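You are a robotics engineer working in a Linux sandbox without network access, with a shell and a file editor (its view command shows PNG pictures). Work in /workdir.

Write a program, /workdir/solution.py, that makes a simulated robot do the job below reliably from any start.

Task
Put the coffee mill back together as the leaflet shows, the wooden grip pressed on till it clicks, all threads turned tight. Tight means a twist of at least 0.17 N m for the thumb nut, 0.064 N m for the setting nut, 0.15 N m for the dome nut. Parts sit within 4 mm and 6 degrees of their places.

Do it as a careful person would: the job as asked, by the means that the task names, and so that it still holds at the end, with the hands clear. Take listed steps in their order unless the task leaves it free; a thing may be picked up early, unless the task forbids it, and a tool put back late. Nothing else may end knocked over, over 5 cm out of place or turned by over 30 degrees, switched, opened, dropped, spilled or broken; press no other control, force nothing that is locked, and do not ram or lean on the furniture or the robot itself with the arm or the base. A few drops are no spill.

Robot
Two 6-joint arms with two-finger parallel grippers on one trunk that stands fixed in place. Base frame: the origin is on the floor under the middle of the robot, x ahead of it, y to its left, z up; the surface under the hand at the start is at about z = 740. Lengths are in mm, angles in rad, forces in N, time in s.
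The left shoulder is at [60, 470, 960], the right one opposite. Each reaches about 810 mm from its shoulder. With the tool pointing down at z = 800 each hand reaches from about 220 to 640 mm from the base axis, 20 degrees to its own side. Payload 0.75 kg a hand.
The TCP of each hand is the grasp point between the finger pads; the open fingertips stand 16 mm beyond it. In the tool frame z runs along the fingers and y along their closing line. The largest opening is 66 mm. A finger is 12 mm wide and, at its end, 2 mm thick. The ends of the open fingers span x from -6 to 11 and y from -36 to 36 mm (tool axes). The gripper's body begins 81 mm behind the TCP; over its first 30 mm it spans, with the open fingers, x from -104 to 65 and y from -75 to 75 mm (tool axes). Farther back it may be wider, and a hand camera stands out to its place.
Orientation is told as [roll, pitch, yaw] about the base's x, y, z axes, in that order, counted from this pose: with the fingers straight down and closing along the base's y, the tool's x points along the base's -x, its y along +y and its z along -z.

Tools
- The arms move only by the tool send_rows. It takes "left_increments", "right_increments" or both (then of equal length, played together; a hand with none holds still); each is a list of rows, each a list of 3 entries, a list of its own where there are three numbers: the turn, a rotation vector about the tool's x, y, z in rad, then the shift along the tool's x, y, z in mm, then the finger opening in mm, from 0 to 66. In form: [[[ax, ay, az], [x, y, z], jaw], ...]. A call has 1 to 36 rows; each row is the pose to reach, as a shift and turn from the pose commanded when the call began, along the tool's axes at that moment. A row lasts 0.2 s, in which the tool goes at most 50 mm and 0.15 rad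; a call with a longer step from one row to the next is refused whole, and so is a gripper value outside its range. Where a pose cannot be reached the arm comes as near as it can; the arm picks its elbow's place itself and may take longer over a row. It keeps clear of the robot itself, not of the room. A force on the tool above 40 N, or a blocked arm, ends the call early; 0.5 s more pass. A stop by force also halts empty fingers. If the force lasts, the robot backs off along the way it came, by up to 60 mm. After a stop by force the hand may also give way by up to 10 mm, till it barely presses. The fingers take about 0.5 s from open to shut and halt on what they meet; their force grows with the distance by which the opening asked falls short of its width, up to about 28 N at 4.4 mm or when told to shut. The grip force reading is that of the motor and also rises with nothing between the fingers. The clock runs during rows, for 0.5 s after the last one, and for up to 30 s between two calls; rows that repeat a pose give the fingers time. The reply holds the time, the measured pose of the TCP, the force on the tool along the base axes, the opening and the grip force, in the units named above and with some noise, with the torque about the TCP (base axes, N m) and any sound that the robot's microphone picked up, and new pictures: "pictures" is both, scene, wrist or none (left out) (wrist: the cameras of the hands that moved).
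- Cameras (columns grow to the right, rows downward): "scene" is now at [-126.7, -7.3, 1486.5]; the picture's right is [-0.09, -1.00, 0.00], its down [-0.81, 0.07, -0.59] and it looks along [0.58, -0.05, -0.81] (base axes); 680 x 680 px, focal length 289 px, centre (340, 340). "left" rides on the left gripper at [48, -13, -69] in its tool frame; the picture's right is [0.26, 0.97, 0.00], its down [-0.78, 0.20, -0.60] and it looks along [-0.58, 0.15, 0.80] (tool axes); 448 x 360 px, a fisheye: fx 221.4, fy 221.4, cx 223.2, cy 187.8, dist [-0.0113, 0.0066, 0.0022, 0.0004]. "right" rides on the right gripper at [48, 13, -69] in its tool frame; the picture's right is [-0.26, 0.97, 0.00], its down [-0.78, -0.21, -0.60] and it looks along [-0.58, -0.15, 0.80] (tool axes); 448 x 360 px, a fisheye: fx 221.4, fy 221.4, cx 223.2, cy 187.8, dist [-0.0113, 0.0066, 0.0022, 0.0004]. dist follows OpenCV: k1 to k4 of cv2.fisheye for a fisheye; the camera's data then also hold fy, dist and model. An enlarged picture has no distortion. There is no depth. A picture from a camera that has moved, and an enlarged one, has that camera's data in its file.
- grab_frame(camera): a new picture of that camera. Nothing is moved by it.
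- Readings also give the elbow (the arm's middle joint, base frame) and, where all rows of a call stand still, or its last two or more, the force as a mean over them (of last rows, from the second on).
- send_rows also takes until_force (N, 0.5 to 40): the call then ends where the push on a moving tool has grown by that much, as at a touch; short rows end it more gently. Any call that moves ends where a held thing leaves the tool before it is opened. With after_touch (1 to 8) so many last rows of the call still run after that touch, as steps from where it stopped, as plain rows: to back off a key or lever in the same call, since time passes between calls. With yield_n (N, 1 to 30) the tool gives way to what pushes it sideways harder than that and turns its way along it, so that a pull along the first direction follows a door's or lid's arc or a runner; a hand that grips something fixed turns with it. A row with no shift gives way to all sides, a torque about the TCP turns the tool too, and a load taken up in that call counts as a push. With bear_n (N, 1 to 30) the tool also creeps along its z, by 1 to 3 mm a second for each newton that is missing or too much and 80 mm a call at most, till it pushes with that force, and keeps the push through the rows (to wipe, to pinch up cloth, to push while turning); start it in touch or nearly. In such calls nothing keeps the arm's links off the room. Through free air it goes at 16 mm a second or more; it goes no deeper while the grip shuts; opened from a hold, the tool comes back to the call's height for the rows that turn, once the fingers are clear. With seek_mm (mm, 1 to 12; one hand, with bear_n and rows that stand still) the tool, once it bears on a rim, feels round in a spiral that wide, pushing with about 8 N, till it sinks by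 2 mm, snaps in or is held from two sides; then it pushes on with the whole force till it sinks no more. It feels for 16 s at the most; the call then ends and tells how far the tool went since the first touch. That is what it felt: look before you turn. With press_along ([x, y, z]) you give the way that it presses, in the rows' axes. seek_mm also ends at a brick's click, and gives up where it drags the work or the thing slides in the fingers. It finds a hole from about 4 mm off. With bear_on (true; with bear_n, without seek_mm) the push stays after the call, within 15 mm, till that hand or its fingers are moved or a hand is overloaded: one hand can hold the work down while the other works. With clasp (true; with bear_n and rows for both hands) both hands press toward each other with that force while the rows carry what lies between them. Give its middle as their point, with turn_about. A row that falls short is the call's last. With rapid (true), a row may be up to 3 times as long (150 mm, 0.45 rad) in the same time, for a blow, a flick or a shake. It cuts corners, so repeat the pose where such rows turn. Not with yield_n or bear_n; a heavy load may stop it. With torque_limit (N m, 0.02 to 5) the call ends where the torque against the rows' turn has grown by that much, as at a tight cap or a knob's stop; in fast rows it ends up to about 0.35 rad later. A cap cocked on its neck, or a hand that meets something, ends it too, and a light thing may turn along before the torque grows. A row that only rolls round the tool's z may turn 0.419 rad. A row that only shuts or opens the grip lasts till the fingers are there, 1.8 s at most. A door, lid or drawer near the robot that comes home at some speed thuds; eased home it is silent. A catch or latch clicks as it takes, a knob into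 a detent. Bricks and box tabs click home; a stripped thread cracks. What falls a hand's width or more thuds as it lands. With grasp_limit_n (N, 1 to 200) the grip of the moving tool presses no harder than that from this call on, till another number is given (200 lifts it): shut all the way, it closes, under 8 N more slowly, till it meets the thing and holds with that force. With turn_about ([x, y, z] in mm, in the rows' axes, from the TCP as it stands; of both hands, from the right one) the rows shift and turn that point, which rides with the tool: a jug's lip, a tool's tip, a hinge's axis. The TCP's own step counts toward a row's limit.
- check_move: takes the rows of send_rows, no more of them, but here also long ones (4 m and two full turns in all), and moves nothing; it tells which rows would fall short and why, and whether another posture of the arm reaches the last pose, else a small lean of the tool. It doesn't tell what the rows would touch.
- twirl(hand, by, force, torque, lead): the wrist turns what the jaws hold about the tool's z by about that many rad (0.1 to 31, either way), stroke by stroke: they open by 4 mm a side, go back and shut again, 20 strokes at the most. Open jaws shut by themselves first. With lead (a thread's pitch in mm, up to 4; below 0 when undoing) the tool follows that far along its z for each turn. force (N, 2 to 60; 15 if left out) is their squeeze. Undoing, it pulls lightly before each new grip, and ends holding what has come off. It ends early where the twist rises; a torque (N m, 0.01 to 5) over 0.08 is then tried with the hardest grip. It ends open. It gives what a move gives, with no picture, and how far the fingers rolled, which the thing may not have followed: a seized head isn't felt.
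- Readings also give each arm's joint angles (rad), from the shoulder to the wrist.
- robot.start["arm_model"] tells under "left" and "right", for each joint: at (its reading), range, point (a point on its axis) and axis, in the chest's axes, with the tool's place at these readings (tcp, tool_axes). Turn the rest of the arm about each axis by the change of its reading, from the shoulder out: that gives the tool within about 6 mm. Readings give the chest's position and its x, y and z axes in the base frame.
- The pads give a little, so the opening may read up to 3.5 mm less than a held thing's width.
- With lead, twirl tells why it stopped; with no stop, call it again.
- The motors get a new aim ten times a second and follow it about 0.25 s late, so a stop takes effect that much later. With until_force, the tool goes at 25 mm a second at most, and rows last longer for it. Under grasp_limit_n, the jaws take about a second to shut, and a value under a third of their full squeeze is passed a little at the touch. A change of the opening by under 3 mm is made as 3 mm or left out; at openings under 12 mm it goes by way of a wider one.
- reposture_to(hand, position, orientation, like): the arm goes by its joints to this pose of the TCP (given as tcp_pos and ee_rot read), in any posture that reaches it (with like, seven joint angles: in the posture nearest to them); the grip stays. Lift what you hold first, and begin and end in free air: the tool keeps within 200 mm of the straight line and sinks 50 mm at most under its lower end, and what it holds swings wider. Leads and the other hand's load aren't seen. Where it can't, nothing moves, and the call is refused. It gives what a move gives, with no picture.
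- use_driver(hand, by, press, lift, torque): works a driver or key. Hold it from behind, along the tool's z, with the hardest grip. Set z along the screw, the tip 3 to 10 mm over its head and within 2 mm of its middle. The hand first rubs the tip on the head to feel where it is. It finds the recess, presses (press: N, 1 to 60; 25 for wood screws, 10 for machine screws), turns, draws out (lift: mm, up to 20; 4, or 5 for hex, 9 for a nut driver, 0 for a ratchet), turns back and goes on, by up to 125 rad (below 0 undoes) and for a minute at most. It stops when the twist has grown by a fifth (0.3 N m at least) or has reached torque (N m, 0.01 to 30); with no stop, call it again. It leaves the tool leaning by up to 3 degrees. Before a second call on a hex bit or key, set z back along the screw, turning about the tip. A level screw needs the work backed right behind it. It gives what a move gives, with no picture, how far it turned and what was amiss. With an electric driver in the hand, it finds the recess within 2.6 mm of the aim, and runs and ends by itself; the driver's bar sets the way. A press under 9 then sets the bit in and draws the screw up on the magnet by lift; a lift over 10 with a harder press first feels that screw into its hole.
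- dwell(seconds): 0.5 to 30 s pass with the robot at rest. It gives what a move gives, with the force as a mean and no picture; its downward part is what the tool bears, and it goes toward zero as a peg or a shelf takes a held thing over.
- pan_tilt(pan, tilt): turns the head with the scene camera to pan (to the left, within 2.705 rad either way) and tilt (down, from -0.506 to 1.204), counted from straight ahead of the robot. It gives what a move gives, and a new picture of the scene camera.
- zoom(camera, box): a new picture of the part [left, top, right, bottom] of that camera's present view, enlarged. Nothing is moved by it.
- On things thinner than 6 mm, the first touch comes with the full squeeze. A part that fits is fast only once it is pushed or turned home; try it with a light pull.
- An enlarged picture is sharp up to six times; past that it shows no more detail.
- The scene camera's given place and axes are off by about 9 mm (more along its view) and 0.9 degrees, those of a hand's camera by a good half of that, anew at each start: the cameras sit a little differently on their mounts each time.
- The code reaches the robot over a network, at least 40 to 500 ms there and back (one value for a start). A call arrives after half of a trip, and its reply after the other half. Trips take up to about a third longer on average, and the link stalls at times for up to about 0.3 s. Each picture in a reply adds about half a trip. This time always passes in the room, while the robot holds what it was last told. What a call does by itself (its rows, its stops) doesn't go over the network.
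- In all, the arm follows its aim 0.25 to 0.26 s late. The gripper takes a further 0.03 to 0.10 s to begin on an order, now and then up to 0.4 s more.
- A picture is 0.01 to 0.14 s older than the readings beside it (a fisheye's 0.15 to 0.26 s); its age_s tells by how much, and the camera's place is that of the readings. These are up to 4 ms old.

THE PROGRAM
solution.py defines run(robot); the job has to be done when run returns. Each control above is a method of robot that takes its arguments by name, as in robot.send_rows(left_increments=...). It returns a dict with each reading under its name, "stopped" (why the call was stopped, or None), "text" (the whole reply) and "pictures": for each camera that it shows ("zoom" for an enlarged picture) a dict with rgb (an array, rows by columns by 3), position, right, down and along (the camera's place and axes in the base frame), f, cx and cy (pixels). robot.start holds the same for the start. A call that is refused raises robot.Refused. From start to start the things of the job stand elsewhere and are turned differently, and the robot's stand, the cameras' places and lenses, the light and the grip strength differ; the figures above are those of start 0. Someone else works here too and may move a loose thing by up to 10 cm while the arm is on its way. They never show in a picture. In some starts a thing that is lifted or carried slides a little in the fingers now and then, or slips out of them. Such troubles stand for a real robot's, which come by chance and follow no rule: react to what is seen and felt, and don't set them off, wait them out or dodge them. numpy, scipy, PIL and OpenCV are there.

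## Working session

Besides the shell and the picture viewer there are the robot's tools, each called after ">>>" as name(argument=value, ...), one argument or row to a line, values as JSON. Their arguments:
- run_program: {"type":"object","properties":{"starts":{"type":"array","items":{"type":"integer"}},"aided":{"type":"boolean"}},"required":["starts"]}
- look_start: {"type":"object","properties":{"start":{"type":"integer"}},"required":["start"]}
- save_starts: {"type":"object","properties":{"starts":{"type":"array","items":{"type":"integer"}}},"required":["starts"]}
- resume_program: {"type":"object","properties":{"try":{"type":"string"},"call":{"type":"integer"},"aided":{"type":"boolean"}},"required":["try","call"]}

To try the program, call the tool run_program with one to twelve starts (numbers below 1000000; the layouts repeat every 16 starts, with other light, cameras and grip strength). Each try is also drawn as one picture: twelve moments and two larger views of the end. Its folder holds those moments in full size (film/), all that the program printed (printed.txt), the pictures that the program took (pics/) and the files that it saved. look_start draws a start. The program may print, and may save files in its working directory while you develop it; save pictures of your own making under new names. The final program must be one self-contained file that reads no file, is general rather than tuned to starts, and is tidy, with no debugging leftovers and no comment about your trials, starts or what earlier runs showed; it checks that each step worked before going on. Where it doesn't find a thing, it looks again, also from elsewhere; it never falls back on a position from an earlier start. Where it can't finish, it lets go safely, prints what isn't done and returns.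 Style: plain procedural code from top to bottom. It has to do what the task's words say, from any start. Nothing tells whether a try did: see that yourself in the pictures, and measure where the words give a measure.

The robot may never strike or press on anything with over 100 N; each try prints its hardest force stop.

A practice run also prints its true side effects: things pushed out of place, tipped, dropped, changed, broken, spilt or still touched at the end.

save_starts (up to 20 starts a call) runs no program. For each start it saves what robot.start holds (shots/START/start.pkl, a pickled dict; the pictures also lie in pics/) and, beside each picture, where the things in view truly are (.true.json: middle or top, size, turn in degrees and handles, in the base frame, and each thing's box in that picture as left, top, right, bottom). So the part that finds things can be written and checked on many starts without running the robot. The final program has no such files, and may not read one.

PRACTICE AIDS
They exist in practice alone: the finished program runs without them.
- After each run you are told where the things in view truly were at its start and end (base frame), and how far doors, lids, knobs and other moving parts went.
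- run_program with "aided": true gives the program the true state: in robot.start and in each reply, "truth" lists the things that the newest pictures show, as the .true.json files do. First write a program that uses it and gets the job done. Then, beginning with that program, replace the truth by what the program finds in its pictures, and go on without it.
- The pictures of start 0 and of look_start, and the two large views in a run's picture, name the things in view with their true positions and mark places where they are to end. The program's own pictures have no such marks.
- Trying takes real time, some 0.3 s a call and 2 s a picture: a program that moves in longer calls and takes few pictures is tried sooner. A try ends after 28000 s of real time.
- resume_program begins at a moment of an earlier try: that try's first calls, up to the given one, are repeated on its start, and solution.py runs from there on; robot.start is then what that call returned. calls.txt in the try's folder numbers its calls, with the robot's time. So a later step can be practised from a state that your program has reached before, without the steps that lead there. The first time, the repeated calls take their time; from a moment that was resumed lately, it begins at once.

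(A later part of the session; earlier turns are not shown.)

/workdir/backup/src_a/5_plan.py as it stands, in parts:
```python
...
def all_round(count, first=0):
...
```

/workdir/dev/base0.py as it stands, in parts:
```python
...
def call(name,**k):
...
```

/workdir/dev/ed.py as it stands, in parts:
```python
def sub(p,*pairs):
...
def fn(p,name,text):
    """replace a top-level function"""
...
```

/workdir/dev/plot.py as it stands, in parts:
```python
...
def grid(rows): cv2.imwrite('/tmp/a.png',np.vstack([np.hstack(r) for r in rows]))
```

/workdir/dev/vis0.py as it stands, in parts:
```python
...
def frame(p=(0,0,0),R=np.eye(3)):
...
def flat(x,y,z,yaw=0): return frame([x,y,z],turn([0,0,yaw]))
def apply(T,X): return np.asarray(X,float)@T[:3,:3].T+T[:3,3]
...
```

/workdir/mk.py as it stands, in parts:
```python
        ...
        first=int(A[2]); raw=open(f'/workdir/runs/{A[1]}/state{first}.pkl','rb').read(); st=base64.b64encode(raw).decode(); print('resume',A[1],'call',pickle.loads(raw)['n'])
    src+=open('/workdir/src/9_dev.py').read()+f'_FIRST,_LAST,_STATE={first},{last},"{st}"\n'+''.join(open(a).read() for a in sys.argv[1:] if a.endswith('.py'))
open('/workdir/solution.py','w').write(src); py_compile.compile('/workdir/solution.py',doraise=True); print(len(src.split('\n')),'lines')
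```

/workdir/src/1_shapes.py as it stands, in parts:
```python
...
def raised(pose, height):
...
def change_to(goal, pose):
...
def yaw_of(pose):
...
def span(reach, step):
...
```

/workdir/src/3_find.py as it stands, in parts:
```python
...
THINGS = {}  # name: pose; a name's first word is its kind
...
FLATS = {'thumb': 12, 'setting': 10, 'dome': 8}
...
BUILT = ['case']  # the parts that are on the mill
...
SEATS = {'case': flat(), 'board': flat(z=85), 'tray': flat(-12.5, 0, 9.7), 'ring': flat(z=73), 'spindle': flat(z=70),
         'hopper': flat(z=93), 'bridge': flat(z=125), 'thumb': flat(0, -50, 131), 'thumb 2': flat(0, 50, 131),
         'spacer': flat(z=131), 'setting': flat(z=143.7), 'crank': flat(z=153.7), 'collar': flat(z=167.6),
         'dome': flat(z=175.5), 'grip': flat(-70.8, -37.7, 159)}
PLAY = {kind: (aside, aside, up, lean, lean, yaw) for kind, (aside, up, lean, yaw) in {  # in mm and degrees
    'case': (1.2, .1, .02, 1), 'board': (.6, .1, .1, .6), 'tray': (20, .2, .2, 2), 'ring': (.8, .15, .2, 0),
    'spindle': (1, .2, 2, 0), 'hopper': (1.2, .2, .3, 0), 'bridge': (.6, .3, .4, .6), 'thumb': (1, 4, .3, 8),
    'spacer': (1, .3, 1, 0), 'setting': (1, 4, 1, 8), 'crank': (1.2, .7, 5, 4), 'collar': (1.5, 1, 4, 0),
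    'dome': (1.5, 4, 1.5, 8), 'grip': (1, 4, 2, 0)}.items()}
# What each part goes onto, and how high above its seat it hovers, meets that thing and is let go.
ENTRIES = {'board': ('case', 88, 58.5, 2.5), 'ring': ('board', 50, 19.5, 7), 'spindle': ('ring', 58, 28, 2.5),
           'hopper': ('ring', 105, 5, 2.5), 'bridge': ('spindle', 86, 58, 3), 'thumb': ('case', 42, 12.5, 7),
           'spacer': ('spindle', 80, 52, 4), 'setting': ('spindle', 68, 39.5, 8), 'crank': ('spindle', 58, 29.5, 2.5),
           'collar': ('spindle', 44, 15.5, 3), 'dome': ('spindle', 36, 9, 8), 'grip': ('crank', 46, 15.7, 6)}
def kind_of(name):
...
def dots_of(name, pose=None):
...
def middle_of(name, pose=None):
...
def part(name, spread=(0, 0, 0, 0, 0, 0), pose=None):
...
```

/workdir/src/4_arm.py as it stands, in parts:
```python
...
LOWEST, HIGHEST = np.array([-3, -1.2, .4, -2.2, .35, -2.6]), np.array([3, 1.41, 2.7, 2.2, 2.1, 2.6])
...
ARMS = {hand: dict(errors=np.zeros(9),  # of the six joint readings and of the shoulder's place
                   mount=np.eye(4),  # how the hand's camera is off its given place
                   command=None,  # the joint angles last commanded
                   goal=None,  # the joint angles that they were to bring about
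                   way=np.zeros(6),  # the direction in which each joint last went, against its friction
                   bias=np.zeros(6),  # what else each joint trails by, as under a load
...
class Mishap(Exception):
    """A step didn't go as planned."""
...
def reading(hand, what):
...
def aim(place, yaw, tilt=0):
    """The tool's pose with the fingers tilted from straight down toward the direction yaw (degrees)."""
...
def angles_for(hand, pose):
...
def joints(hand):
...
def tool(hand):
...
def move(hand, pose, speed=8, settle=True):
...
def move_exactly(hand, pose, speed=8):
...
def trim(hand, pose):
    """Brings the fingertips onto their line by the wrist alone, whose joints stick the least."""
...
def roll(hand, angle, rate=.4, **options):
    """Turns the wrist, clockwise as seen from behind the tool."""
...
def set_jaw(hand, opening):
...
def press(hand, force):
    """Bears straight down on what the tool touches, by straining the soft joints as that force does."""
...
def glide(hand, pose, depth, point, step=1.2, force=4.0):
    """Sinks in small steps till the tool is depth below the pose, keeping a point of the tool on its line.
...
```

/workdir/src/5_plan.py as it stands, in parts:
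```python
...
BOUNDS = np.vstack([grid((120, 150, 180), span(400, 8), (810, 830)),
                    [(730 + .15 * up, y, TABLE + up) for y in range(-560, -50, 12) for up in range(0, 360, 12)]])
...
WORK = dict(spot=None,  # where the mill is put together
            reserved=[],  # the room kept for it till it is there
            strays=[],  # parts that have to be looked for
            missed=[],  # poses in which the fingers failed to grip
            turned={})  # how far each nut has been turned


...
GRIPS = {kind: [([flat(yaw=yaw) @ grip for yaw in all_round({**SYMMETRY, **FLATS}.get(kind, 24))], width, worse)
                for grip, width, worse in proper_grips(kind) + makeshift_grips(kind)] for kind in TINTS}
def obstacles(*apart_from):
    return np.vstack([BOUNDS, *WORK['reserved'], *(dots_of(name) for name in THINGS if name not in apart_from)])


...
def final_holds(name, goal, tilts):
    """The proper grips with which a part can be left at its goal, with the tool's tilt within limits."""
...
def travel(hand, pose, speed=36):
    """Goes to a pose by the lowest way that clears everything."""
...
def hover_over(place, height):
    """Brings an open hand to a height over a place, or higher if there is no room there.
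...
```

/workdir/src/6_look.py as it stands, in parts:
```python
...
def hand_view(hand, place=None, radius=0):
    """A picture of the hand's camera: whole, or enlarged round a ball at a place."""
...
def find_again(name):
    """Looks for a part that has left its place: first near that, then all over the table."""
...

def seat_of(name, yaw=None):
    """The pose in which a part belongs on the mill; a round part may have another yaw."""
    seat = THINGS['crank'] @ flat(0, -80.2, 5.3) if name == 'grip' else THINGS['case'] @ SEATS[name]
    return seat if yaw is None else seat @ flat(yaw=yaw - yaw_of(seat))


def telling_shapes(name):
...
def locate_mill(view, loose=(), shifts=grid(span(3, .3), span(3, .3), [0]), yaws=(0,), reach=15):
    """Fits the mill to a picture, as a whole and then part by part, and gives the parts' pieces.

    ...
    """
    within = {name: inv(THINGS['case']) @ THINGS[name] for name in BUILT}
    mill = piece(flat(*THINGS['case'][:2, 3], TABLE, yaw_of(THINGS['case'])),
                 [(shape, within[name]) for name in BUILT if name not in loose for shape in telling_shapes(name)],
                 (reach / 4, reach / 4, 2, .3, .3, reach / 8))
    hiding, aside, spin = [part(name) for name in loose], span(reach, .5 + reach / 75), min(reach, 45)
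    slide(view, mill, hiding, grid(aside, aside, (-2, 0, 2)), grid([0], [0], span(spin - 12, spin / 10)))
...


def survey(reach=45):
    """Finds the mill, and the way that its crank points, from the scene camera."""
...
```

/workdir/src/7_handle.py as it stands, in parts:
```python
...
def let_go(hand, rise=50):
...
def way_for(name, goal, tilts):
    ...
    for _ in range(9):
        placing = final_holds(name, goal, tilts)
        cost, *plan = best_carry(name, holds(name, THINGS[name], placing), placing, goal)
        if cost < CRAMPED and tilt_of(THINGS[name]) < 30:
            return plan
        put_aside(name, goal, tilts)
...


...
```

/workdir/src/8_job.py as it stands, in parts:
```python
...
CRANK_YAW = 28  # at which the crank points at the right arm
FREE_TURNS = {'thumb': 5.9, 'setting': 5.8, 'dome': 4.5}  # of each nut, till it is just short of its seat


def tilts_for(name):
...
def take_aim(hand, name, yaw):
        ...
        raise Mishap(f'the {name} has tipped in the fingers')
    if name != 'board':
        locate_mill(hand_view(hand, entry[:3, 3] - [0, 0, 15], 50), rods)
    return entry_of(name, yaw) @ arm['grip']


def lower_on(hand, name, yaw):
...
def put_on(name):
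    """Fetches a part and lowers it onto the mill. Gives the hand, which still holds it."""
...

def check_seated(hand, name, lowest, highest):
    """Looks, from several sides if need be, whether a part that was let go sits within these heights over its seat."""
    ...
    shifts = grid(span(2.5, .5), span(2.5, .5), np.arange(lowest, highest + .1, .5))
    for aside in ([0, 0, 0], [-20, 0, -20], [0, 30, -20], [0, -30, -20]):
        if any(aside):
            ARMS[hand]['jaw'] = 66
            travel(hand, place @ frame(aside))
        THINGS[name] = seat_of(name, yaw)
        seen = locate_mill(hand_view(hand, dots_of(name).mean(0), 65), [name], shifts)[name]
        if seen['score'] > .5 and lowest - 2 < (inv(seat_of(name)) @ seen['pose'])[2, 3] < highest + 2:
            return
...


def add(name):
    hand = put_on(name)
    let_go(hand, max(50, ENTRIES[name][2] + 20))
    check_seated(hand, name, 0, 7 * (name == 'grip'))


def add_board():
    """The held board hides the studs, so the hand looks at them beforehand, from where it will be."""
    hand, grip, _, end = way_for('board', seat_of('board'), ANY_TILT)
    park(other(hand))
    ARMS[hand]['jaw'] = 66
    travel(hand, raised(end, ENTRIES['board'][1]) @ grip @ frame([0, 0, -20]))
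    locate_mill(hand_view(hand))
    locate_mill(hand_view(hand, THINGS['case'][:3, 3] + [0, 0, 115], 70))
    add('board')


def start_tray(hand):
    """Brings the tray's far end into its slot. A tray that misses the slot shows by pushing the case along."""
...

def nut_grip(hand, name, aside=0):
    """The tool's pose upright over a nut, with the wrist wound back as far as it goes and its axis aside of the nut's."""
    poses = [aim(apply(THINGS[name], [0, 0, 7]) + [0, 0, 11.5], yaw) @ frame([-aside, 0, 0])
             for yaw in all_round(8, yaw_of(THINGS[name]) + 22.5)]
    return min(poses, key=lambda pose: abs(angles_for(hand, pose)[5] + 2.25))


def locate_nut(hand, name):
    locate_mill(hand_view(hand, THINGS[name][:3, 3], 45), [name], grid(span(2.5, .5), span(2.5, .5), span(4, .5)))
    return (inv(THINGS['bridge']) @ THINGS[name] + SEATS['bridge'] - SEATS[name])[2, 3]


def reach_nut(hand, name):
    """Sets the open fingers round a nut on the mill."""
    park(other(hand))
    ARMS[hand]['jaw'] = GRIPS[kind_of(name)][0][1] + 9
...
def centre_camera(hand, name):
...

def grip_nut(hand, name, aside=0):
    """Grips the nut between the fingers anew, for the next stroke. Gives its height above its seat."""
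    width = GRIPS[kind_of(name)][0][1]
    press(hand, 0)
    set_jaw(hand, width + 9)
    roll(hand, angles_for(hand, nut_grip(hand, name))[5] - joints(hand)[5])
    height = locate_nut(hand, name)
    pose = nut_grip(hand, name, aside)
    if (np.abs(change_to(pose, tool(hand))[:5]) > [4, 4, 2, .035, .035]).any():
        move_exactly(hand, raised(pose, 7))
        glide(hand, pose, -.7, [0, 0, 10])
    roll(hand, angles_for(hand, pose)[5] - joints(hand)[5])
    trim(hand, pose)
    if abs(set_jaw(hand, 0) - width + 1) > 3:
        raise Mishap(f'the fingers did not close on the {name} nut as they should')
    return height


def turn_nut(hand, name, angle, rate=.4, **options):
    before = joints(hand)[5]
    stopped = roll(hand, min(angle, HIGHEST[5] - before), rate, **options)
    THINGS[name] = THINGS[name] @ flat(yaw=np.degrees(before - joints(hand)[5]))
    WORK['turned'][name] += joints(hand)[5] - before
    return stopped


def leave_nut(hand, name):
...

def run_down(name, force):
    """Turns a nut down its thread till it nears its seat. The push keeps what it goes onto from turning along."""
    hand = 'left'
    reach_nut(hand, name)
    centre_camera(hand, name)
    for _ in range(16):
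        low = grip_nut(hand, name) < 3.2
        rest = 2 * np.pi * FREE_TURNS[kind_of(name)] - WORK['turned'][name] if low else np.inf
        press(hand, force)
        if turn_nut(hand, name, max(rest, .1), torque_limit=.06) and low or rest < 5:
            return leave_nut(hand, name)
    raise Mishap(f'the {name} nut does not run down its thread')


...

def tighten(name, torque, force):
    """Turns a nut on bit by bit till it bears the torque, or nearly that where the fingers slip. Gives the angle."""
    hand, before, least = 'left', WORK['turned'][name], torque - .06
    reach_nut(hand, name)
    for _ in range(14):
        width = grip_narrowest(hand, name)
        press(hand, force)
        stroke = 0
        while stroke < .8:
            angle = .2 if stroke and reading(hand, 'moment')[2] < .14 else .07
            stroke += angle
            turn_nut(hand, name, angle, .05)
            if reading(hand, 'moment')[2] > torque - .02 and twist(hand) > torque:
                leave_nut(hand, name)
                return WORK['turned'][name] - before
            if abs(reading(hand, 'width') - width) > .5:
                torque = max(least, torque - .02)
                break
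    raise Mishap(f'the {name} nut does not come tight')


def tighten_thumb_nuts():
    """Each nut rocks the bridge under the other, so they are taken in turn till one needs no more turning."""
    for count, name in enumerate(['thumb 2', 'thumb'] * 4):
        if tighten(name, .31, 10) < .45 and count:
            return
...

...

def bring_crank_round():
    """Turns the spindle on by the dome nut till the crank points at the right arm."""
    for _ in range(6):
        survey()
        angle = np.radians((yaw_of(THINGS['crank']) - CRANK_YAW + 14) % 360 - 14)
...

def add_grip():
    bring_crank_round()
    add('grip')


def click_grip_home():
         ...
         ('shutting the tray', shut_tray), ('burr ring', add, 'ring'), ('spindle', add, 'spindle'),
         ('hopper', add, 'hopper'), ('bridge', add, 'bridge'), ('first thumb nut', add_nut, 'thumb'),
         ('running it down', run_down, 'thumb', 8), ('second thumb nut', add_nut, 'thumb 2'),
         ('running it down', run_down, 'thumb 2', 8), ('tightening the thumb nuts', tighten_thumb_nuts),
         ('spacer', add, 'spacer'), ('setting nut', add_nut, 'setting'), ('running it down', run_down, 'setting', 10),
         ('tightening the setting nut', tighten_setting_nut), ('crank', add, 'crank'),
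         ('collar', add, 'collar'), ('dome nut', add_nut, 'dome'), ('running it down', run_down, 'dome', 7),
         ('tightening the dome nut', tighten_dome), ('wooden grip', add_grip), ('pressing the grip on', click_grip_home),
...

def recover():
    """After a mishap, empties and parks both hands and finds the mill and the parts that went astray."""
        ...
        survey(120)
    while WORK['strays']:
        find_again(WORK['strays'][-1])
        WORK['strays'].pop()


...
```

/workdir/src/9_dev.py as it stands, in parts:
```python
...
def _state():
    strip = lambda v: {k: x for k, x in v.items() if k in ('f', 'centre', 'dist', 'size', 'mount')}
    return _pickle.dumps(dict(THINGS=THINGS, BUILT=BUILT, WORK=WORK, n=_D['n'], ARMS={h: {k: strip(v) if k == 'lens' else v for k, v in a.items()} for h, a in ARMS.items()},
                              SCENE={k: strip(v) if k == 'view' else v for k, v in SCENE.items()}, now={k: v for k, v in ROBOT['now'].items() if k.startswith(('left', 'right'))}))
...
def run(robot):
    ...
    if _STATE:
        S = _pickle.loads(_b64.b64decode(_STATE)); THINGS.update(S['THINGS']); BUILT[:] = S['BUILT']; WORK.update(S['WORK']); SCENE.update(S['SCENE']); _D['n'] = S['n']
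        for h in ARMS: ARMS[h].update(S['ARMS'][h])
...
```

```bash
cd /workdir
cat > /tmp/e.py <<'E'
exec(open('/workdir/dev/ed.py').read())
J='8_job.py'
fn(J,'check_seated','''def sits_in_place(hand, name):
    """Looks whether a part sits on the mill, and if so counts it as built. A nut rests on the top of its thread."""
    lowest, highest = (4, 8) if kind_of(name) in FLATS else (0, 7 * (name == 'grip'))
    shifts = grid(span(2.5, .5), span(2.5, .5), np.arange(lowest, highest + .1, .5))
    THINGS[name] = seat_of(name, yaw_of(THINGS[name]))
    BUILT.append(name)
    try:
        seen = locate_mill(hand_view(hand, middle_of(name), 65), [name], shifts)[name]
        if seen['score'] > .5 and lowest - 2 < (inv(seat_of(name)) @ seen['pose'])[2, 3] < highest + 2:
            WORK['strays'].remove(name)
            return True
    except Mishap as mishap:
        print(f'Setback: {mishap}.')
    BUILT.remove(name)
    return False
''')
fn(J,'add','''def add(name):
    """Puts a part on the mill, lets it go and looks, from several sides if need be, whether it sits there."""
    if name in BUILT:
        return
    hand = put_on(name)
    if name == 'dome':  # it stands on the very tip of the spindle till its thread has caught
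        press(hand, 4)
        roll(hand, HIGHEST[5] - joints(hand)[5], .25)
    let_go(hand, 60 if kind_of(name) in FLATS else max(50, ENTRIES[name][2] + 20))
    WORK['strays'].append(name)
    place = tool(hand)
    for aside in ([-20, 0, -20], [0, 30, -20], [0, -30, -20], [0, 0, -20]):
        if sits_in_place(hand, name):
            return
        ARMS[hand]['jaw'] = 66
        travel(hand, place @ frame(aside))
    raise Mishap(f'the {name} does not sit in its place')
''')
sub(J,'''    """The held board hides the studs, so the hand looks at them beforehand, from where it will be."""
''','''    """The held board hides the studs, so the hand looks at them beforehand, from where it will be."""
    if 'board' in BUILT:
        return
''')
fn(J,'add_nut','')
fn(J,'nut_grip','''def nut_grip(hand, name, aside=0):
    """The tool's pose upright over a nut, with the wrist wound back as far as it goes and its axis aside of the nut's."""
    place = apply(THINGS[name], [0, 0, 7]) + [0, 0, 13 if kind_of(name) == 'thumb' else 11.5]
    poses = [aim(place, yaw) @ frame([-aside, 0, 0]) for yaw in all_round(8, yaw_of(THINGS[name]) + 22.5)]
    return min(poses, key=lambda pose: abs(angles_for(hand, pose)[5] + 2.25))
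''')
fn(J,'locate_nut','''def locate_nut(hand, name):
    """Gives a nut's height above its seat. Closing on it, the pads may have turned it to another of its flats."""
    call('dwell', seconds=.5)  # a picture is up to a quarter of a second old
    shifts = grid(span(2.5, .5), span(2.5, .5), span(4, .5))
    if locate_mill(hand_view(hand, THINGS[name][:3, 3], 45), [name], shifts, (0, 45, 90, 135))[name]['score'] < .45:
        raise Mishap(f'the {name} nut is not where it was')
    return (inv(THINGS['bridge']) @ THINGS[name] + SEATS['bridge'] - SEATS[name])[2, 3]
''')
fn(J,'grip_nut','''def grip_nut(hand, name, aside=0):
    """Grips the nut anew for the next stroke, with the fingertips clear of what is under it. Gives its height."""
    width = GRIPS[kind_of(name)][0][1]
    press(hand, 0)
    set_jaw(hand, width + 9)
    if tool(hand)[2, 3] < nut_grip(hand, name)[2, 3] - 3.5:
        move(hand, raised(tool(hand), 5))
    roll(hand, angles_for(hand, nut_grip(hand, name))[5] - joints(hand)[5])
    height = locate_nut(hand, name)
    pose = nut_grip(hand, name, aside)
    for count in range(4):
        if (np.abs(change_to(pose, tool(hand))[:5]) > [4, 4, 2, .035, .035]).any():
            move_exactly(hand, raised(pose, 7))
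            glide(hand, pose, -.7 - count / 2, [0, 0, 10])
        roll(hand, angles_for(hand, pose)[5] - joints(hand)[5])
        trim(hand, pose)
        if tool(hand)[2, 3] > pose[2, 3] - 2.8:
            break
    if abs(set_jaw(hand, 0) - width + 1) > 3:
        raise Mishap(f'the fingers did not close on the {name} nut as they should')
    return height
''')
fn(J,'turn_nut','''def turn_nut(hand, name, angle, rate=.4, **options):
    before = joints(hand)[5]
    try:
        return roll(hand, min(angle, HIGHEST[5] - before), rate, **options)
    finally:
        THINGS[name] = THINGS[name] @ flat(yaw=np.degrees(before - joints(hand)[5]))
        TURNS[name] += (joints(hand)[5] - before) / (2 * np.pi)
''')
fn(J,'run_down','''def run_down(name, force):
    """Turns a nut down its thread till it nears its seat. The push keeps what it goes onto from turning along."""
    hand, due = 'left', FREE_TURNS[kind_of(name)]
    reach_nut(hand, name)
    centre_camera(hand, name)
    for _ in range(16):
        low, before = grip_nut(hand, name) < 3.2, TURNS[name]
        press(hand, force)
        stopped = turn_nut(hand, name, max(2 * np.pi * (due - before), .1) if low else np.inf, torque_limit=.06)
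        if low and (TURNS[name] > due - .05 or stopped and TURNS[name] < before + .2):
            return leave_nut(hand, name)
    raise Mishap(f'the {name} nut does not run down its thread')
''')
fn(J,'tighten','''def tighten(name, torque, force):
    """Turns a nut on bit by bit till it bears the torque, or nearly that where the fingers slip. Gives the turns."""
    hand, before, least = 'left', TURNS[name], torque - .04
    reach_nut(hand, name)
    for _ in range(14):
        width = grip_narrowest(hand, name)
        press(hand, force)
        stroke = most = 0
        while stroke < .8:
            angle = .2 if stroke and most < .14 else .07
            stroke += angle
            turn_nut(hand, name, angle, .05)
            now = reading(hand, 'moment')[2]
            most = max(most, now)
            if now > torque and twist(hand) > torque:
                leave_nut(hand, name)
                return TURNS[name] - before
            if abs(reading(hand, 'width') - width) > .5 or now < most - .18:
                torque = max(least, torque - .01)
                break
    raise Mishap(f'the {name} nut does not come tight')
''')
sub(J,"tighten(name, .31, 10) < .45 and count","tighten(name, .25, 10) < .07 and count",
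 "FREE_TURNS = {'thumb': 5.9, 'setting': 5.8, 'dome': 4.5}  # of each nut, till it is just short of its seat\n",
 "FREE_TURNS = {'thumb': 5.9, 'setting': 5.8, 'dome': 4.5}  # of each nut, till it is just short of its seat\nTURNS = {'thumb': 0, 'thumb 2': 0, 'setting': 0, 'dome': 0}  # how far each nut has been turned\n",
 "    for _ in range(6):\n        survey()","    for _ in range(10):\n        survey()",
 "add_nut, 'thumb')","add, 'thumb')","add_nut, 'thumb 2')","add, 'thumb 2')","add_nut, 'setting')","add, 'setting')","add_nut, 'dome')","add, 'dome')",
 '''    bring_crank_round()
    reach_crank(aim([0, -70, 7], 90, 80))''','''    PLAY['crank'] = PLAY['clamped crank']
    bring_crank_round()
    reach_crank(aim([0, -70, 7], 90, 80))''',
 '''def add_grip():
    bring_crank_round()
    add('grip')
''','''def add_grip():
    if 'grip' not in BUILT:
        bring_crank_round()
        add('grip')
''',
 '''    if name != 'board':
        locate_mill(hand_view(hand, entry[:3, 3] - [0, 0, 15], 50), rods)
''','''    if name != 'board':
        pieces = locate_mill(hand_view(hand, entry[:3, 3] - [0, 0, 15], 50), rods)
        if host == 'crank' and pieces[host]['score'] < .4:
            raise Mishap('the crank is not where it was')
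''',
 '''    while WORK['strays']:
        find_again(WORK['strays'][-1])
        WORK['strays'].pop()
''','''    for name in WORK['strays'][::-1]:
        if not fell_into_place(name):
            find_again(name)
            WORK['strays'].remove(name)
''',
 '''def recover():''','''def fell_into_place(name):
    """Whether a part that was lost over the mill just as it was due has come to sit where it belongs."""
    if name != next(key for key in SEATS if key not in BUILT) or kind_of(name) not in ENTRIES:
        return False
    seat = seat_of(name)[:3, 3]
    return norm((THINGS[name][:3, 3] - seat)[:2]) < 40 and any(sits_in_place(hand, name) for hand in hover_over(seat, 80))


def recover():''')
sub('5_plan.py','''            missed=[],  # poses in which the fingers failed to grip
            turned={})  # how far each nut has been turned
''','''            missed=[])  # poses in which the fingers failed to grip
''',
'''    return np.vstack([BOUNDS, *WORK['reserved'], *(dots_of(name) for name in THINGS if name not in apart_from)])
''','''    """Dots on all that stands in the way. The loose spindle counts as upright, which a part that goes onto it makes it."""
    poses = dict(THINGS, spindle=seat_of('spindle')) if 'spindle' in BUILT else THINGS
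    return np.vstack([BOUNDS, *WORK['reserved'], *(dots_of(name, poses[name]) for name in poses if name not in apart_from)])
''')
sub('3_find.py',"'dome': (1.5, 4, 1.5, 8), 'grip': (1, 4, 2, 0)}","'dome': (1.5, 4, 1.5, 8), 'grip': (1, 4, 2, 0), 'clamped crank': (1.2, .7, 1.5, 4)}")
fn('6_look.py','seat_of','''def seat_of(name, yaw=None):
    """The pose in which a part belongs on the mill, turned as near to a yaw as its shape allows."""
    seat = THINGS['crank'] @ flat(0, -80.2, 5.3) if name == 'grip' else THINGS['case'] @ SEATS[name]
    angle = 0 if yaw is None else yaw - yaw_of(seat)
    return seat @ flat(yaw=180 * round(angle / 180) if name in ('board', 'tray', 'bridge') else angle)
''')
sub('6_look.py','''    within = {name: inv(THINGS['case']) @ THINGS[name] for name in BUILT}
''','''    within = {name: inv(THINGS['case']) @ THINGS[name] for name in BUILT}
    fixed = [name for name in BUILT if name not in (*loose, 'crank')]
''',"for name in BUILT if name not in loose for shape","for name in fixed for shape",
"hiding, aside, spin = [part(name) for name in loose], span(reach, .5 + reach / 75), min(reach, 45)",
"hiding, aside, spin = [part(name) for name in BUILT if name not in fixed], span(reach, .5 + reach / 75), min(reach, 45)")
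sub('7_handle.py','''        placing = final_holds(name, goal, tilts)
        cost, *plan''','''        placing = final_holds(name, goal, tilts)
        if not placing:
            break
        cost, *plan''')
E
cat dev/ed.py; python3 /tmp/e.py; grep -n "turned\|check_seated\|add_nut" src/*.py dev/mock*.py | cut -c1-160; sed -n 75,200p src/3_find.py
```

```text
def sub(p,*pairs):
    p='/workdir/src/'+p; s=open(p).read()
    for a,b in zip(pairs[::2],pairs[1::2]):
        assert s.count(a)==1,(p,a,s.count(a)); s=s.replace(a,b)
    open(p,'w').write(s)
def fn(p,name,text):
    """replace a top-level function"""
    import re
    p='/workdir/src/'+p; s=open(p).read(); a=s.index('def '+name+'('); m=re.search(r'\n\n\n|\n\n?$',s[a:]); b=a+m.start()
    open(p,'w').write(s[:a]+text.strip('\n')+s[b:] if text.strip() else s[:a]+s[b:].lstrip('\n'))
src/1_shapes.py:48:    """The pose shifted by change[:3] and turned about its own origin by change[3:], both along the base axes."""
src/1_shapes.py:65:    """The pose turned the shortest way till its z lies along the axis."""
src/6_look.py:244:    """The pose in which a part belongs on the mill, turned as near to a yaw as its shape allows."""
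src/7_handle.py:112:    A toppled part is stood up there, or else turned so that it can be, or else tipped as far as the arm allows.
src/8_job.py:9:TURNS = {'thumb': 0, 'thumb 2': 0, 'setting': 0, 'dome': 0}  # how far each nut has been turned
src/8_job.py:233:    """Gives a nut's height above its seat. Closing on it, the pads may have turned it to another of its flats."""
    return frame([*-dots.mean(0)[:2], TABLE - dots[:, 2].min() + DOTS[kind_of(name)][:, 2].min()], axes)


def stance(name, roll=0):
    """How a part lies when it is rolled over by some degrees: about its long side, or onto one of its flats."""
    kind = kind_of(name)
    onto_flat = turn([0, 0, np.pi / FLATS[kind] if kind in FLATS else 0])
    return grounded(name, turn(np.radians([roll, 0, 0] if kind == 'tray' else [0, roll, 0])) @ onto_flat)


def directions(name, roll=0, reach=180):
    """The yaws at which a part in a stance looks different."""
    kind = kind_of(name)
    if kind in SYMMETRY:
        return span(min(reach, 180 / SYMMETRY[kind]), 4)
    if roll % 180:
        return span(180, 4 if kind == 'spindle' else 10)
    return span(min(reach, 180 / FLATS.get(kind, np.inf)), 6)


def stances(name, roll=0, height=0, reach=180):
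    """A stance in all directions that look different from afar."""
    yaws = directions(name, roll, reach * (kind_of(name) not in FLATS))
    return [flat(0, 0, height, yaw) @ stance(name, roll) for yaw in yaws]


def loose_spread(name, pose, aside, up):
    """How far a part on the table may be from its supposed pose."""
    askew = tilt_of(pose) > 1
    return aside, aside, up + askew, 3 * askew, 3 * askew, 6 * (askew or kind_of(name) in {**SYMMETRY, **FLATS})


def tint_of(name, pose):
    """The spindle mirrors the table only while it stands."""
    return np.float32(TINTS['dome' if name == 'spindle' and tilt_of(pose) > 45 else kind_of(name)])


def likely_places(view, name, pose, places):
    """The places where the part's middle would show in the picture, in its colour and not on a known thing."""
    kind, tint = kind_of(name), tint_of(name, pose)
    middles = apply(inv(eye(view)), places + middle_of(name, pose))
    places, middles = places[in_picture(view, middles)], middles[in_picture(view, middles)]
    if not len(places):
        return places
    alike = silhouette(view, [part(other) for other in THINGS if other != name]) == 0
    if norm(tint) > .1:
        alike &= norm(tints(view) - tint, axis=2) < .6 * norm(tint)
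    width = int(np.ptp(DOTS[kind][:, 0]) * view['f'] / np.median(middles[:, 2])) + 1
    at = pixel(view, middles).astype(int)
    return places[cv2.blur(alike.astype(np.float32), (width, width))[at[:, 1], at[:, 0]] > .12]


def search(views, name, poses, around=(465, -80), reach=(260, 480), decoys=()):
    """Looks for a part in any of the poses all over an area. Gives a score from 0 to 1 and the best pose."""
    kind = kind_of(name)
    step = 3 if np.ptp(DOTS[kind][:, 0]) > 60 else 2
    area = grid(around[0] + span(reach[0], step), around[1] + span(reach[1], step), [0])
    for decoy in decoys:
        area = area[norm(area[:, :2] - decoy[:2], axis=1) > 18]
    hits = []
    for view in views:
        places = likely_places(view, name, poses[0], area)
        for pose in poses if len(places) else ():
            middle = np.median(places[::7], 0)
            trial = part(name, (1, 1, 0, 0, 0, 0), frame(middle) @ pose)
            scores = agreement(view, *outline(dict(view, screens=()), [trial], 3, False)[0],
                               (places - middle) @ eye(view)[:3, :3])
            for _ in range(3):
                best = scores.argmax()
                hits.append((scores[best], frame(places[best]) @ pose, view))
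                scores[norm(places - places[best], axis=1) < 6] = -1
    results = [(0, None)]
    for _, pose, view in sorted(hits, key=lambda hit: -hit[0])[:5]:
        trial = part(name, loose_spread(name, pose, 3, 0), pose)
        fit([view], [trial, *bystanders(pose[:3, 3], name)], (3, 2))
        inside = tints(view)[cv2.erode(silhouette(view, [trial]), None) > 0]
        taken = any(norm(middle_of(other) - middle_of(name, trial['pose'])) < 10 for other in SEATS
                    if other != name and other in THINGS)
        if len(inside) and not taken:
            off_colour = norm(np.median(inside, 0) - tint_of(name, pose))
            results.append((trial['score'] - max(0, off_colour - .1), trial['pose']))
    return max(results, key=lambda result: result[0])


def search_any_way_up(views, name, *area, decoys):
    ways = [(0, 0), (0, 10)] + [(roll, 0) for roll in ROLLS[kind_of(name)]]
    return max((search(views, name, stances(name, *way), *area, decoys=decoys) for way in ways),
               key=lambda found: found[0])


def match(view, name, pose, shifts, turns):
    """Fits a loose part to a close picture, from the best of some shifts and of some turns about its middle."""
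    within = frame(-middle_of(name, pose)) @ pose
    rough = piece(pose @ inv(within), [(SHAPES[kind_of(name)], within)], (1, 1, 1, 1, 1, 1))
    slide(view, rough, [], shifts, turns)
    pose = rough['pose'] @ within
    thing = part(name, loose_spread(name, pose, 3, 2), pose)
    fit([view], [thing, *bystanders(pose[:3, 3], name)])
    thing['score'] += .1 * (name == 'spindle')  # its flanks mirror the table
    return thing


def evidence(thing):
    """By how many the points of a piece's outline that met an edge outnumber those that met none."""
    return (2 * thing['score'] - 1) * thing['seen']


def match_any_way_up(view, name):
    """Fits a part in each of its stances, and in the best two of them as if it leaned on something."""
    (x, y, _), scale = middle_of(name), max(1, size_of(name) / 70)
    shifts = scale * grid(span(20, .8), span(20, .8), (-2, 0, 3, 7, 10))
    fits = [match(view, name, flat(x, y) @ stance(name, roll), shifts, grid([0], [0], directions(name, roll)))
            for roll in (0, *ROLLS[kind_of(name)])]
    for thing in sorted(fits, key=evidence)[-2:]:
        sight = unit(middle_of(name, thing['pose']) - eye(view)[:3, 3])
        shifts = scale * grid(span(7, .8), span(7, .8), span(9, 3)) @ [(1, 0, 0), (0, 1, 0), sight]
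        leaning = match(view, name, thing['pose'], shifts, grid(span(24, 6), span(24, 6), span(8, 4)))
        fits.append(dict(leaning, doubt=.12))
    return fits


def recognise(views, name):
    """Finds how a part lies from two close pictures, each checking the other. Tells whether they show the part."""
    ways = []
    for first, second in (views, views[::-1]):
        for thing in match_any_way_up(first, name):
```

```bash
cd /workdir && cat > /tmp/e.py <<'E'
exec(open('/workdir/dev/ed.py').read())
J='8_job.py'
sub(J,'''    for aside in ([-20, 0, -20], [0, 30, -20], [0, -30, -20], [0, 0, -20]):
        if sits_in_place(hand, name):
            return
        ARMS[hand]['jaw'] = 66
        travel(hand, place @ frame(aside))
''','''    for aside in ([0, 0, 0], [-20, 0, -20], [0, 30, -20], [0, -30, -20]):
        if any(aside):
            ARMS[hand]['jaw'] = 66
            travel(hand, place @ frame(aside))
        if sits_in_place(hand, name):
            return
''',"for name in WORK['strays'][::-1]:","for name in sorted(WORK['strays']):")
import re
for f in ('7_handle.py','8_job.py'):
    s=open('/workdir/src/'+f).read().replace("WORK['strays'].append","WORK['strays'].add"); open('/workdir/src/'+f,'w').write(s)
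sub('5_plan.py',"strays=[],","strays=set(),")
sub('9_dev.py',"dict(THINGS=THINGS, BUILT=BUILT,","dict(TURNS=TURNS, PLAY=PLAY, THINGS=THINGS, BUILT=BUILT,","THINGS.update(S['THINGS']);","TURNS.update(S['TURNS']); PLAY.update(S['PLAY']); THINGS.update(S['THINGS']);")
E
python3 /tmp/e.py; sed -n 200,230p src/3_find.py; cat dev/mock.py | head -60; cat mk.py
```

```text
        for thing in match_any_way_up(first, name):
            check = match(second, name, thing['pose'], grid(span(7, .7), span(7, .7), [0]), [(0, 0, 0)])
            pose = nudged(thing['pose'], change_to(check['pose'], thing['pose']) / 2)
            under_table = max(0, TABLE - 4 - dots_of(name, pose)[:, 2].min())
            ways.append(((evidence(thing) + evidence(check)) * (1 - thing.get('doubt', 0)) - 10 * under_table, pose))
    weight, pose = max(ways, key=lambda way: way[0])
    if weight > 25:
        THINGS[name] = pose
    return weight > 25


"""Logic test with a perfect robot."""
import sys; exec(open('/workdir/dev/lib.py').read())
LAY=pickle.load(open('/workdir/dev/layouts.pkl','rb'))
CLK=[0,0]
for h,a in pickle.load(open('/workdir/runs/044_start0/state1.pkl','rb'))['ARMS'].items(): ARMS[h]['lens']=a['lens']
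def desc(T): return f"az{np.degrees(np.arctan2(T[1,1],T[0,1]))-90:.0f}/t{-np.degrees(np.arcsin(T[2,0])):.0f}"
Q={}
def joints(hand): return Q[hand].copy()
def reading(hand,what): return {'width':ARMS[hand]['jaw'] or WID[0],'force':[0,0,0],'moment':[0,0,1]}[what]
WID=[0]
def lag(h,q): return np.zeros(6)
def anchor(h): ARMS[h].update(goal=joints(h),command=joints(h))
def send(hand,commands,**k):
    P=[forward(hand,q) for q in [ARMS[hand]['command'],*commands]]
    for a,b,q in zip(P,P[1:],commands):
        d=change_to(b,a)
        if norm(d[:3])>50 or norm(d[3:])>.15 and norm(d[:3])>.01: print('  ROW TOO LONG',d)
    Cq=np.array(commands)
    if Cq[:,1].max()>1.41 or Cq[:,2].min()<.25 or Cq[:,4].min()<.15 or np.abs(Cq[:,5]).max()>2.85 or np.abs(Cq[:,3]).max()>2.6: print('  LIMIT',hand,Cq.min(0),Cq.max(0))
    ARMS[hand]['command']=Q[hand]=commands[-1]; CLK[0]+=len(commands)*.2+.8; CLK[1]+=1
    dots=obstacles(ARMS[hand]['held'],CUR[0])[::2]
    g=min(min(gaps(p,reading(hand,'width'),dots)) for p in P[::2]) if CHECK else 9
    if 'torque_limit' in k: Q[hand][5]=0; return True
    if g<1: print('  NEAR',hand,CUR[0],round(g,1),P[-1][:3,3])
CHECK='c' in sys.argv; CUR=[None]
def hand_view(*a): CLK[0]+=4
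def locate(*a): CLK[0]+=4; return True
def locate_load(*a): CLK[0]+=4; return 0
def locate_crank(*a): return THINGS['crank']
def survey(*a): park(*ARMS)
def press(*a): pass
def bring_crank_round(): THINGS['crank']=seat_of('crank',CRANK_YAW)
def run_down(*a): pass
def tighten(*a): pass
STEPS[:]=[(t,globals()[f.__name__],*a) for t,f,*a in STEPS]
def locate_mill(v,*a):
    for n in BUILT: THINGS[n]=raised(seat_of(n,yaw_of(THINGS[n]) if n=='crank' else None),2.1*(kind_of(n) in FLATS and len(a)>1 and a[1][0,2]>3))
    return {n:dict(score=1,seen=100,pose=THINGS[n]) for n in BUILT}
def call(*a,**k): return {'left_moment':[0,0,1]}
ROBOT['now']={'text':'snap'}
_v=vantage
def vantage(hand,pose,marks):
    r=_v(hand,pose,marks); return r
_take=take
def take(hand,name,grip,width):
    CUR[0]=name; WID[0]=width-1; print(f' {name}:{hand[0]}:{desc(THINGS[name]@grip)}',end=''); _take(hand,name,grip,width)
_lg=let_go
def let_go(hand,*a):
    n=ARMS[hand]['held']; _lg(hand,*a); print('>'+desc(tool(hand)),end='')
    if THINGS[n][2,3]<765: print(f'@{THINGS[n][0,3]:.0f},{THINGS[n][1,3]:.0f},{yaw_of(THINGS[n]):.0f}',end='')
for s in [int(a) for a in sys.argv[1:] if a.isdigit()] or range(16):
    t=time.time(); CLK[:]=0,0; THINGS.clear(); THINGS.update(from_truth(LAY[s])); BUILT[:]=['case']
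    for i,n in enumerate(n for n in SEATS if n not in THINGS): THINGS[n]=flat(330+50*i,-430,TABLE); print('(no',n,')',end='')
    THINGS['rest'] = THINGS['board'] @ flat(z=-10); THINGS['rest 2'] = THINGS['bridge'] @ flat(-27, 0, -10)
    for h in ARMS: Q[h]=inverse(h,aim([340,390*np.sign(SHOULDERS[h][1]),1020],0)); anchor(h); ARMS[h].update(held=None,jaw=66)
    print('==',s,end='')
    try:
        for _,f,*a in STEPS[1:]: f(*a)
    except Mishap as e: print('\n   MISHAP',e)
    print(f'\n   sim {CLK[0]:.0f}s calls {CLK[1]} cpu {time.time()-t:.0f}')
#!/usr/bin/env python3
"""mk.py final | mk.py [last] [run first] [extra.py]"""
import sys,glob,base64,pickle,py_compile
src=''.join(open(f).read() for f in sorted(glob.glob('/workdir/src/[0-8]*.py')))
A=[a for a in sys.argv[1:] if not a.endswith('.py')]
if A[:1]!=['final']:
    last=int(A[0]) if A else 99; first=0; st=''
    if len(A)>1:
        first=int(A[2]); raw=open(f'/workdir/runs/{A[1]}/state{first}.pkl','rb').read(); st=base64.b64encode(raw).decode(); print('resume',A[1],'call',pickle.loads(raw)['n'])
    src+=open('/workdir/src/9_dev.py').read()+f'_FIRST,_LAST,_STATE={first},{last},"{st}"\n'+''.join(open(a).read() for a in sys.argv[1:] if a.endswith('.py'))
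open('/workdir/solution.py','w').write(src); py_compile.compile('/workdir/solution.py',doraise=True); print(len(src.split('\n')),'lines')
```

```bash
cd /workdir && ls && wc -l src/* && cat mk.py && awk 'length>120{print FILENAME": "FNR": "length}' src/*.py; cat dev/mock.py
```

```text
__pycache__
backup
dev
mk.py
mkx.sh
pics
runs
shots
solution.py
src
start0
    208 src/1_shapes.py
    208 src/2_vision.py
    210 src/3_find.py
    273 src/4_arm.py
    241 src/5_plan.py
    305 src/6_look.py
    162 src/7_handle.py
    500 src/8_job.py
    166 src/9_dev.py
      0 src/old
   2273 total
"""Logic test with a perfect robot."""
import sys; exec(open('/workdir/dev/lib.py').read())
LAY=pickle.load(open('/workdir/dev/layouts.pkl','rb'))
CLK=[0,0]
for h,a in pickle.load(open('/workdir/runs/044_start0/state1.pkl','rb'))['ARMS'].items(): ARMS[h]['lens']=a['lens']
def desc(T): return f"az{np.degrees(np.arctan2(T[1,1],T[0,1]))-90:.0f}/t{-np.degrees(np.arcsin(T[2,0])):.0f}"
Q={}
def joints(hand): return Q[hand].copy()
def reading(hand,what): return {'width':ARMS[hand]['jaw'] or WID[0],'force':[0,0,0],'moment':[0,0,1]}[what]
WID=[0]
def lag(h,q): return np.zeros(6)
def anchor(h): ARMS[h].update(goal=joints(h),command=joints(h))
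def send(hand,commands,**k):
    P=[forward(hand,q) for q in [ARMS[hand]['command'],*commands]]
    for a,b,q in zip(P,P[1:],commands):
        d=change_to(b,a)
        if norm(d[:3])>50 or norm(d[3:])>.15 and norm(d[:3])>.01: print('  ROW TOO LONG',d)
    Cq=np.array(commands)
    if Cq[:,1].max()>1.41 or Cq[:,2].min()<.25 or Cq[:,4].min()<.15 or np.abs(Cq[:,5]).max()>2.85 or np.abs(Cq[:,3]).max()>2.6: print('  LIMIT',hand,Cq.min(0),Cq.max(0))
    ARMS[hand]['command']=Q[hand]=commands[-1]; CLK[0]+=len(commands)*.2+.8; CLK[1]+=1
    dots=obstacles(ARMS[hand]['held'],CUR[0])[::2]
    g=min(min(gaps(p,reading(hand,'width'),dots)) for p in P[::2]) if CHECK else 9
    if 'torque_limit' in k: Q[hand][5]=0; return True
    if g<1: print('  NEAR',hand,CUR[0],round(g,1),P[-1][:3,3])
CHECK='c' in sys.argv; CUR=[None]
def hand_view(*a): CLK[0]+=4
def locate(*a): CLK[0]+=4; return True
def locate_load(*a): CLK[0]+=4; return 0
def locate_crank(*a): return THINGS['crank']
def survey(*a): park(*ARMS)
def press(*a): pass
def bring_crank_round(): THINGS['crank']=seat_of('crank',CRANK_YAW)
def run_down(*a): pass
def tighten(*a): pass
STEPS[:]=[(t,globals()[f.__name__],*a) for t,f,*a in STEPS]
def locate_mill(v,*a):
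    for n in BUILT: THINGS[n]=raised(seat_of(n,yaw_of(THINGS[n]) if n=='crank' else None),2.1*(kind_of(n) in FLATS and len(a)>1 and a[1][0,2]>3))
    return {n:dict(score=1,seen=100,pose=THINGS[n]) for n in BUILT}
def call(*a,**k): return {'left_moment':[0,0,1]}
ROBOT['now']={'text':'snap'}
_v=vantage
def vantage(hand,pose,marks):
    r=_v(hand,pose,marks); return r
_take=take
def take(hand,name,grip,width):
    CUR[0]=name; WID[0]=width-1; print(f' {name}:{hand[0]}:{desc(THINGS[name]@grip)}',end=''); _take(hand,name,grip,width)
_lg=let_go
def let_go(hand,*a):
    n=ARMS[hand]['held']; _lg(hand,*a); print('>'+desc(tool(hand)),end='')
    if THINGS[n][2,3]<765: print(f'@{THINGS[n][0,3]:.0f},{THINGS[n][1,3]:.0f},{yaw_of(THINGS[n]):.0f}',end='')
for s in [int(a) for a in sys.argv[1:] if a.isdigit()] or range(16):
    t=time.time(); CLK[:]=0,0; THINGS.clear(); THINGS.update(from_truth(LAY[s])); BUILT[:]=['case']
    for i,n in enumerate(n for n in SEATS if n not in THINGS): THINGS[n]=flat(330+50*i,-430,TABLE); print('(no',n,')',end='')
    THINGS['rest'] = THINGS['board'] @ flat(z=-10); THINGS['rest 2'] = THINGS['bridge'] @ flat(-27, 0, -10)
    for h in ARMS: Q[h]=inverse(h,aim([340,390*np.sign(SHOULDERS[h][1]),1020],0)); anchor(h); ARMS[h].update(held=None,jaw=66)
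    print('==',s,end='')
    try:
        for _,f,*a in STEPS[1:]: f(*a)
    except Mishap as e: print('\n   MISHAP',e)
    print(f'\n   sim {CLK[0]:.0f}s calls {CLK[1]} cpu {time.time()-t:.0f}')wc: src/old: Is a directory
```

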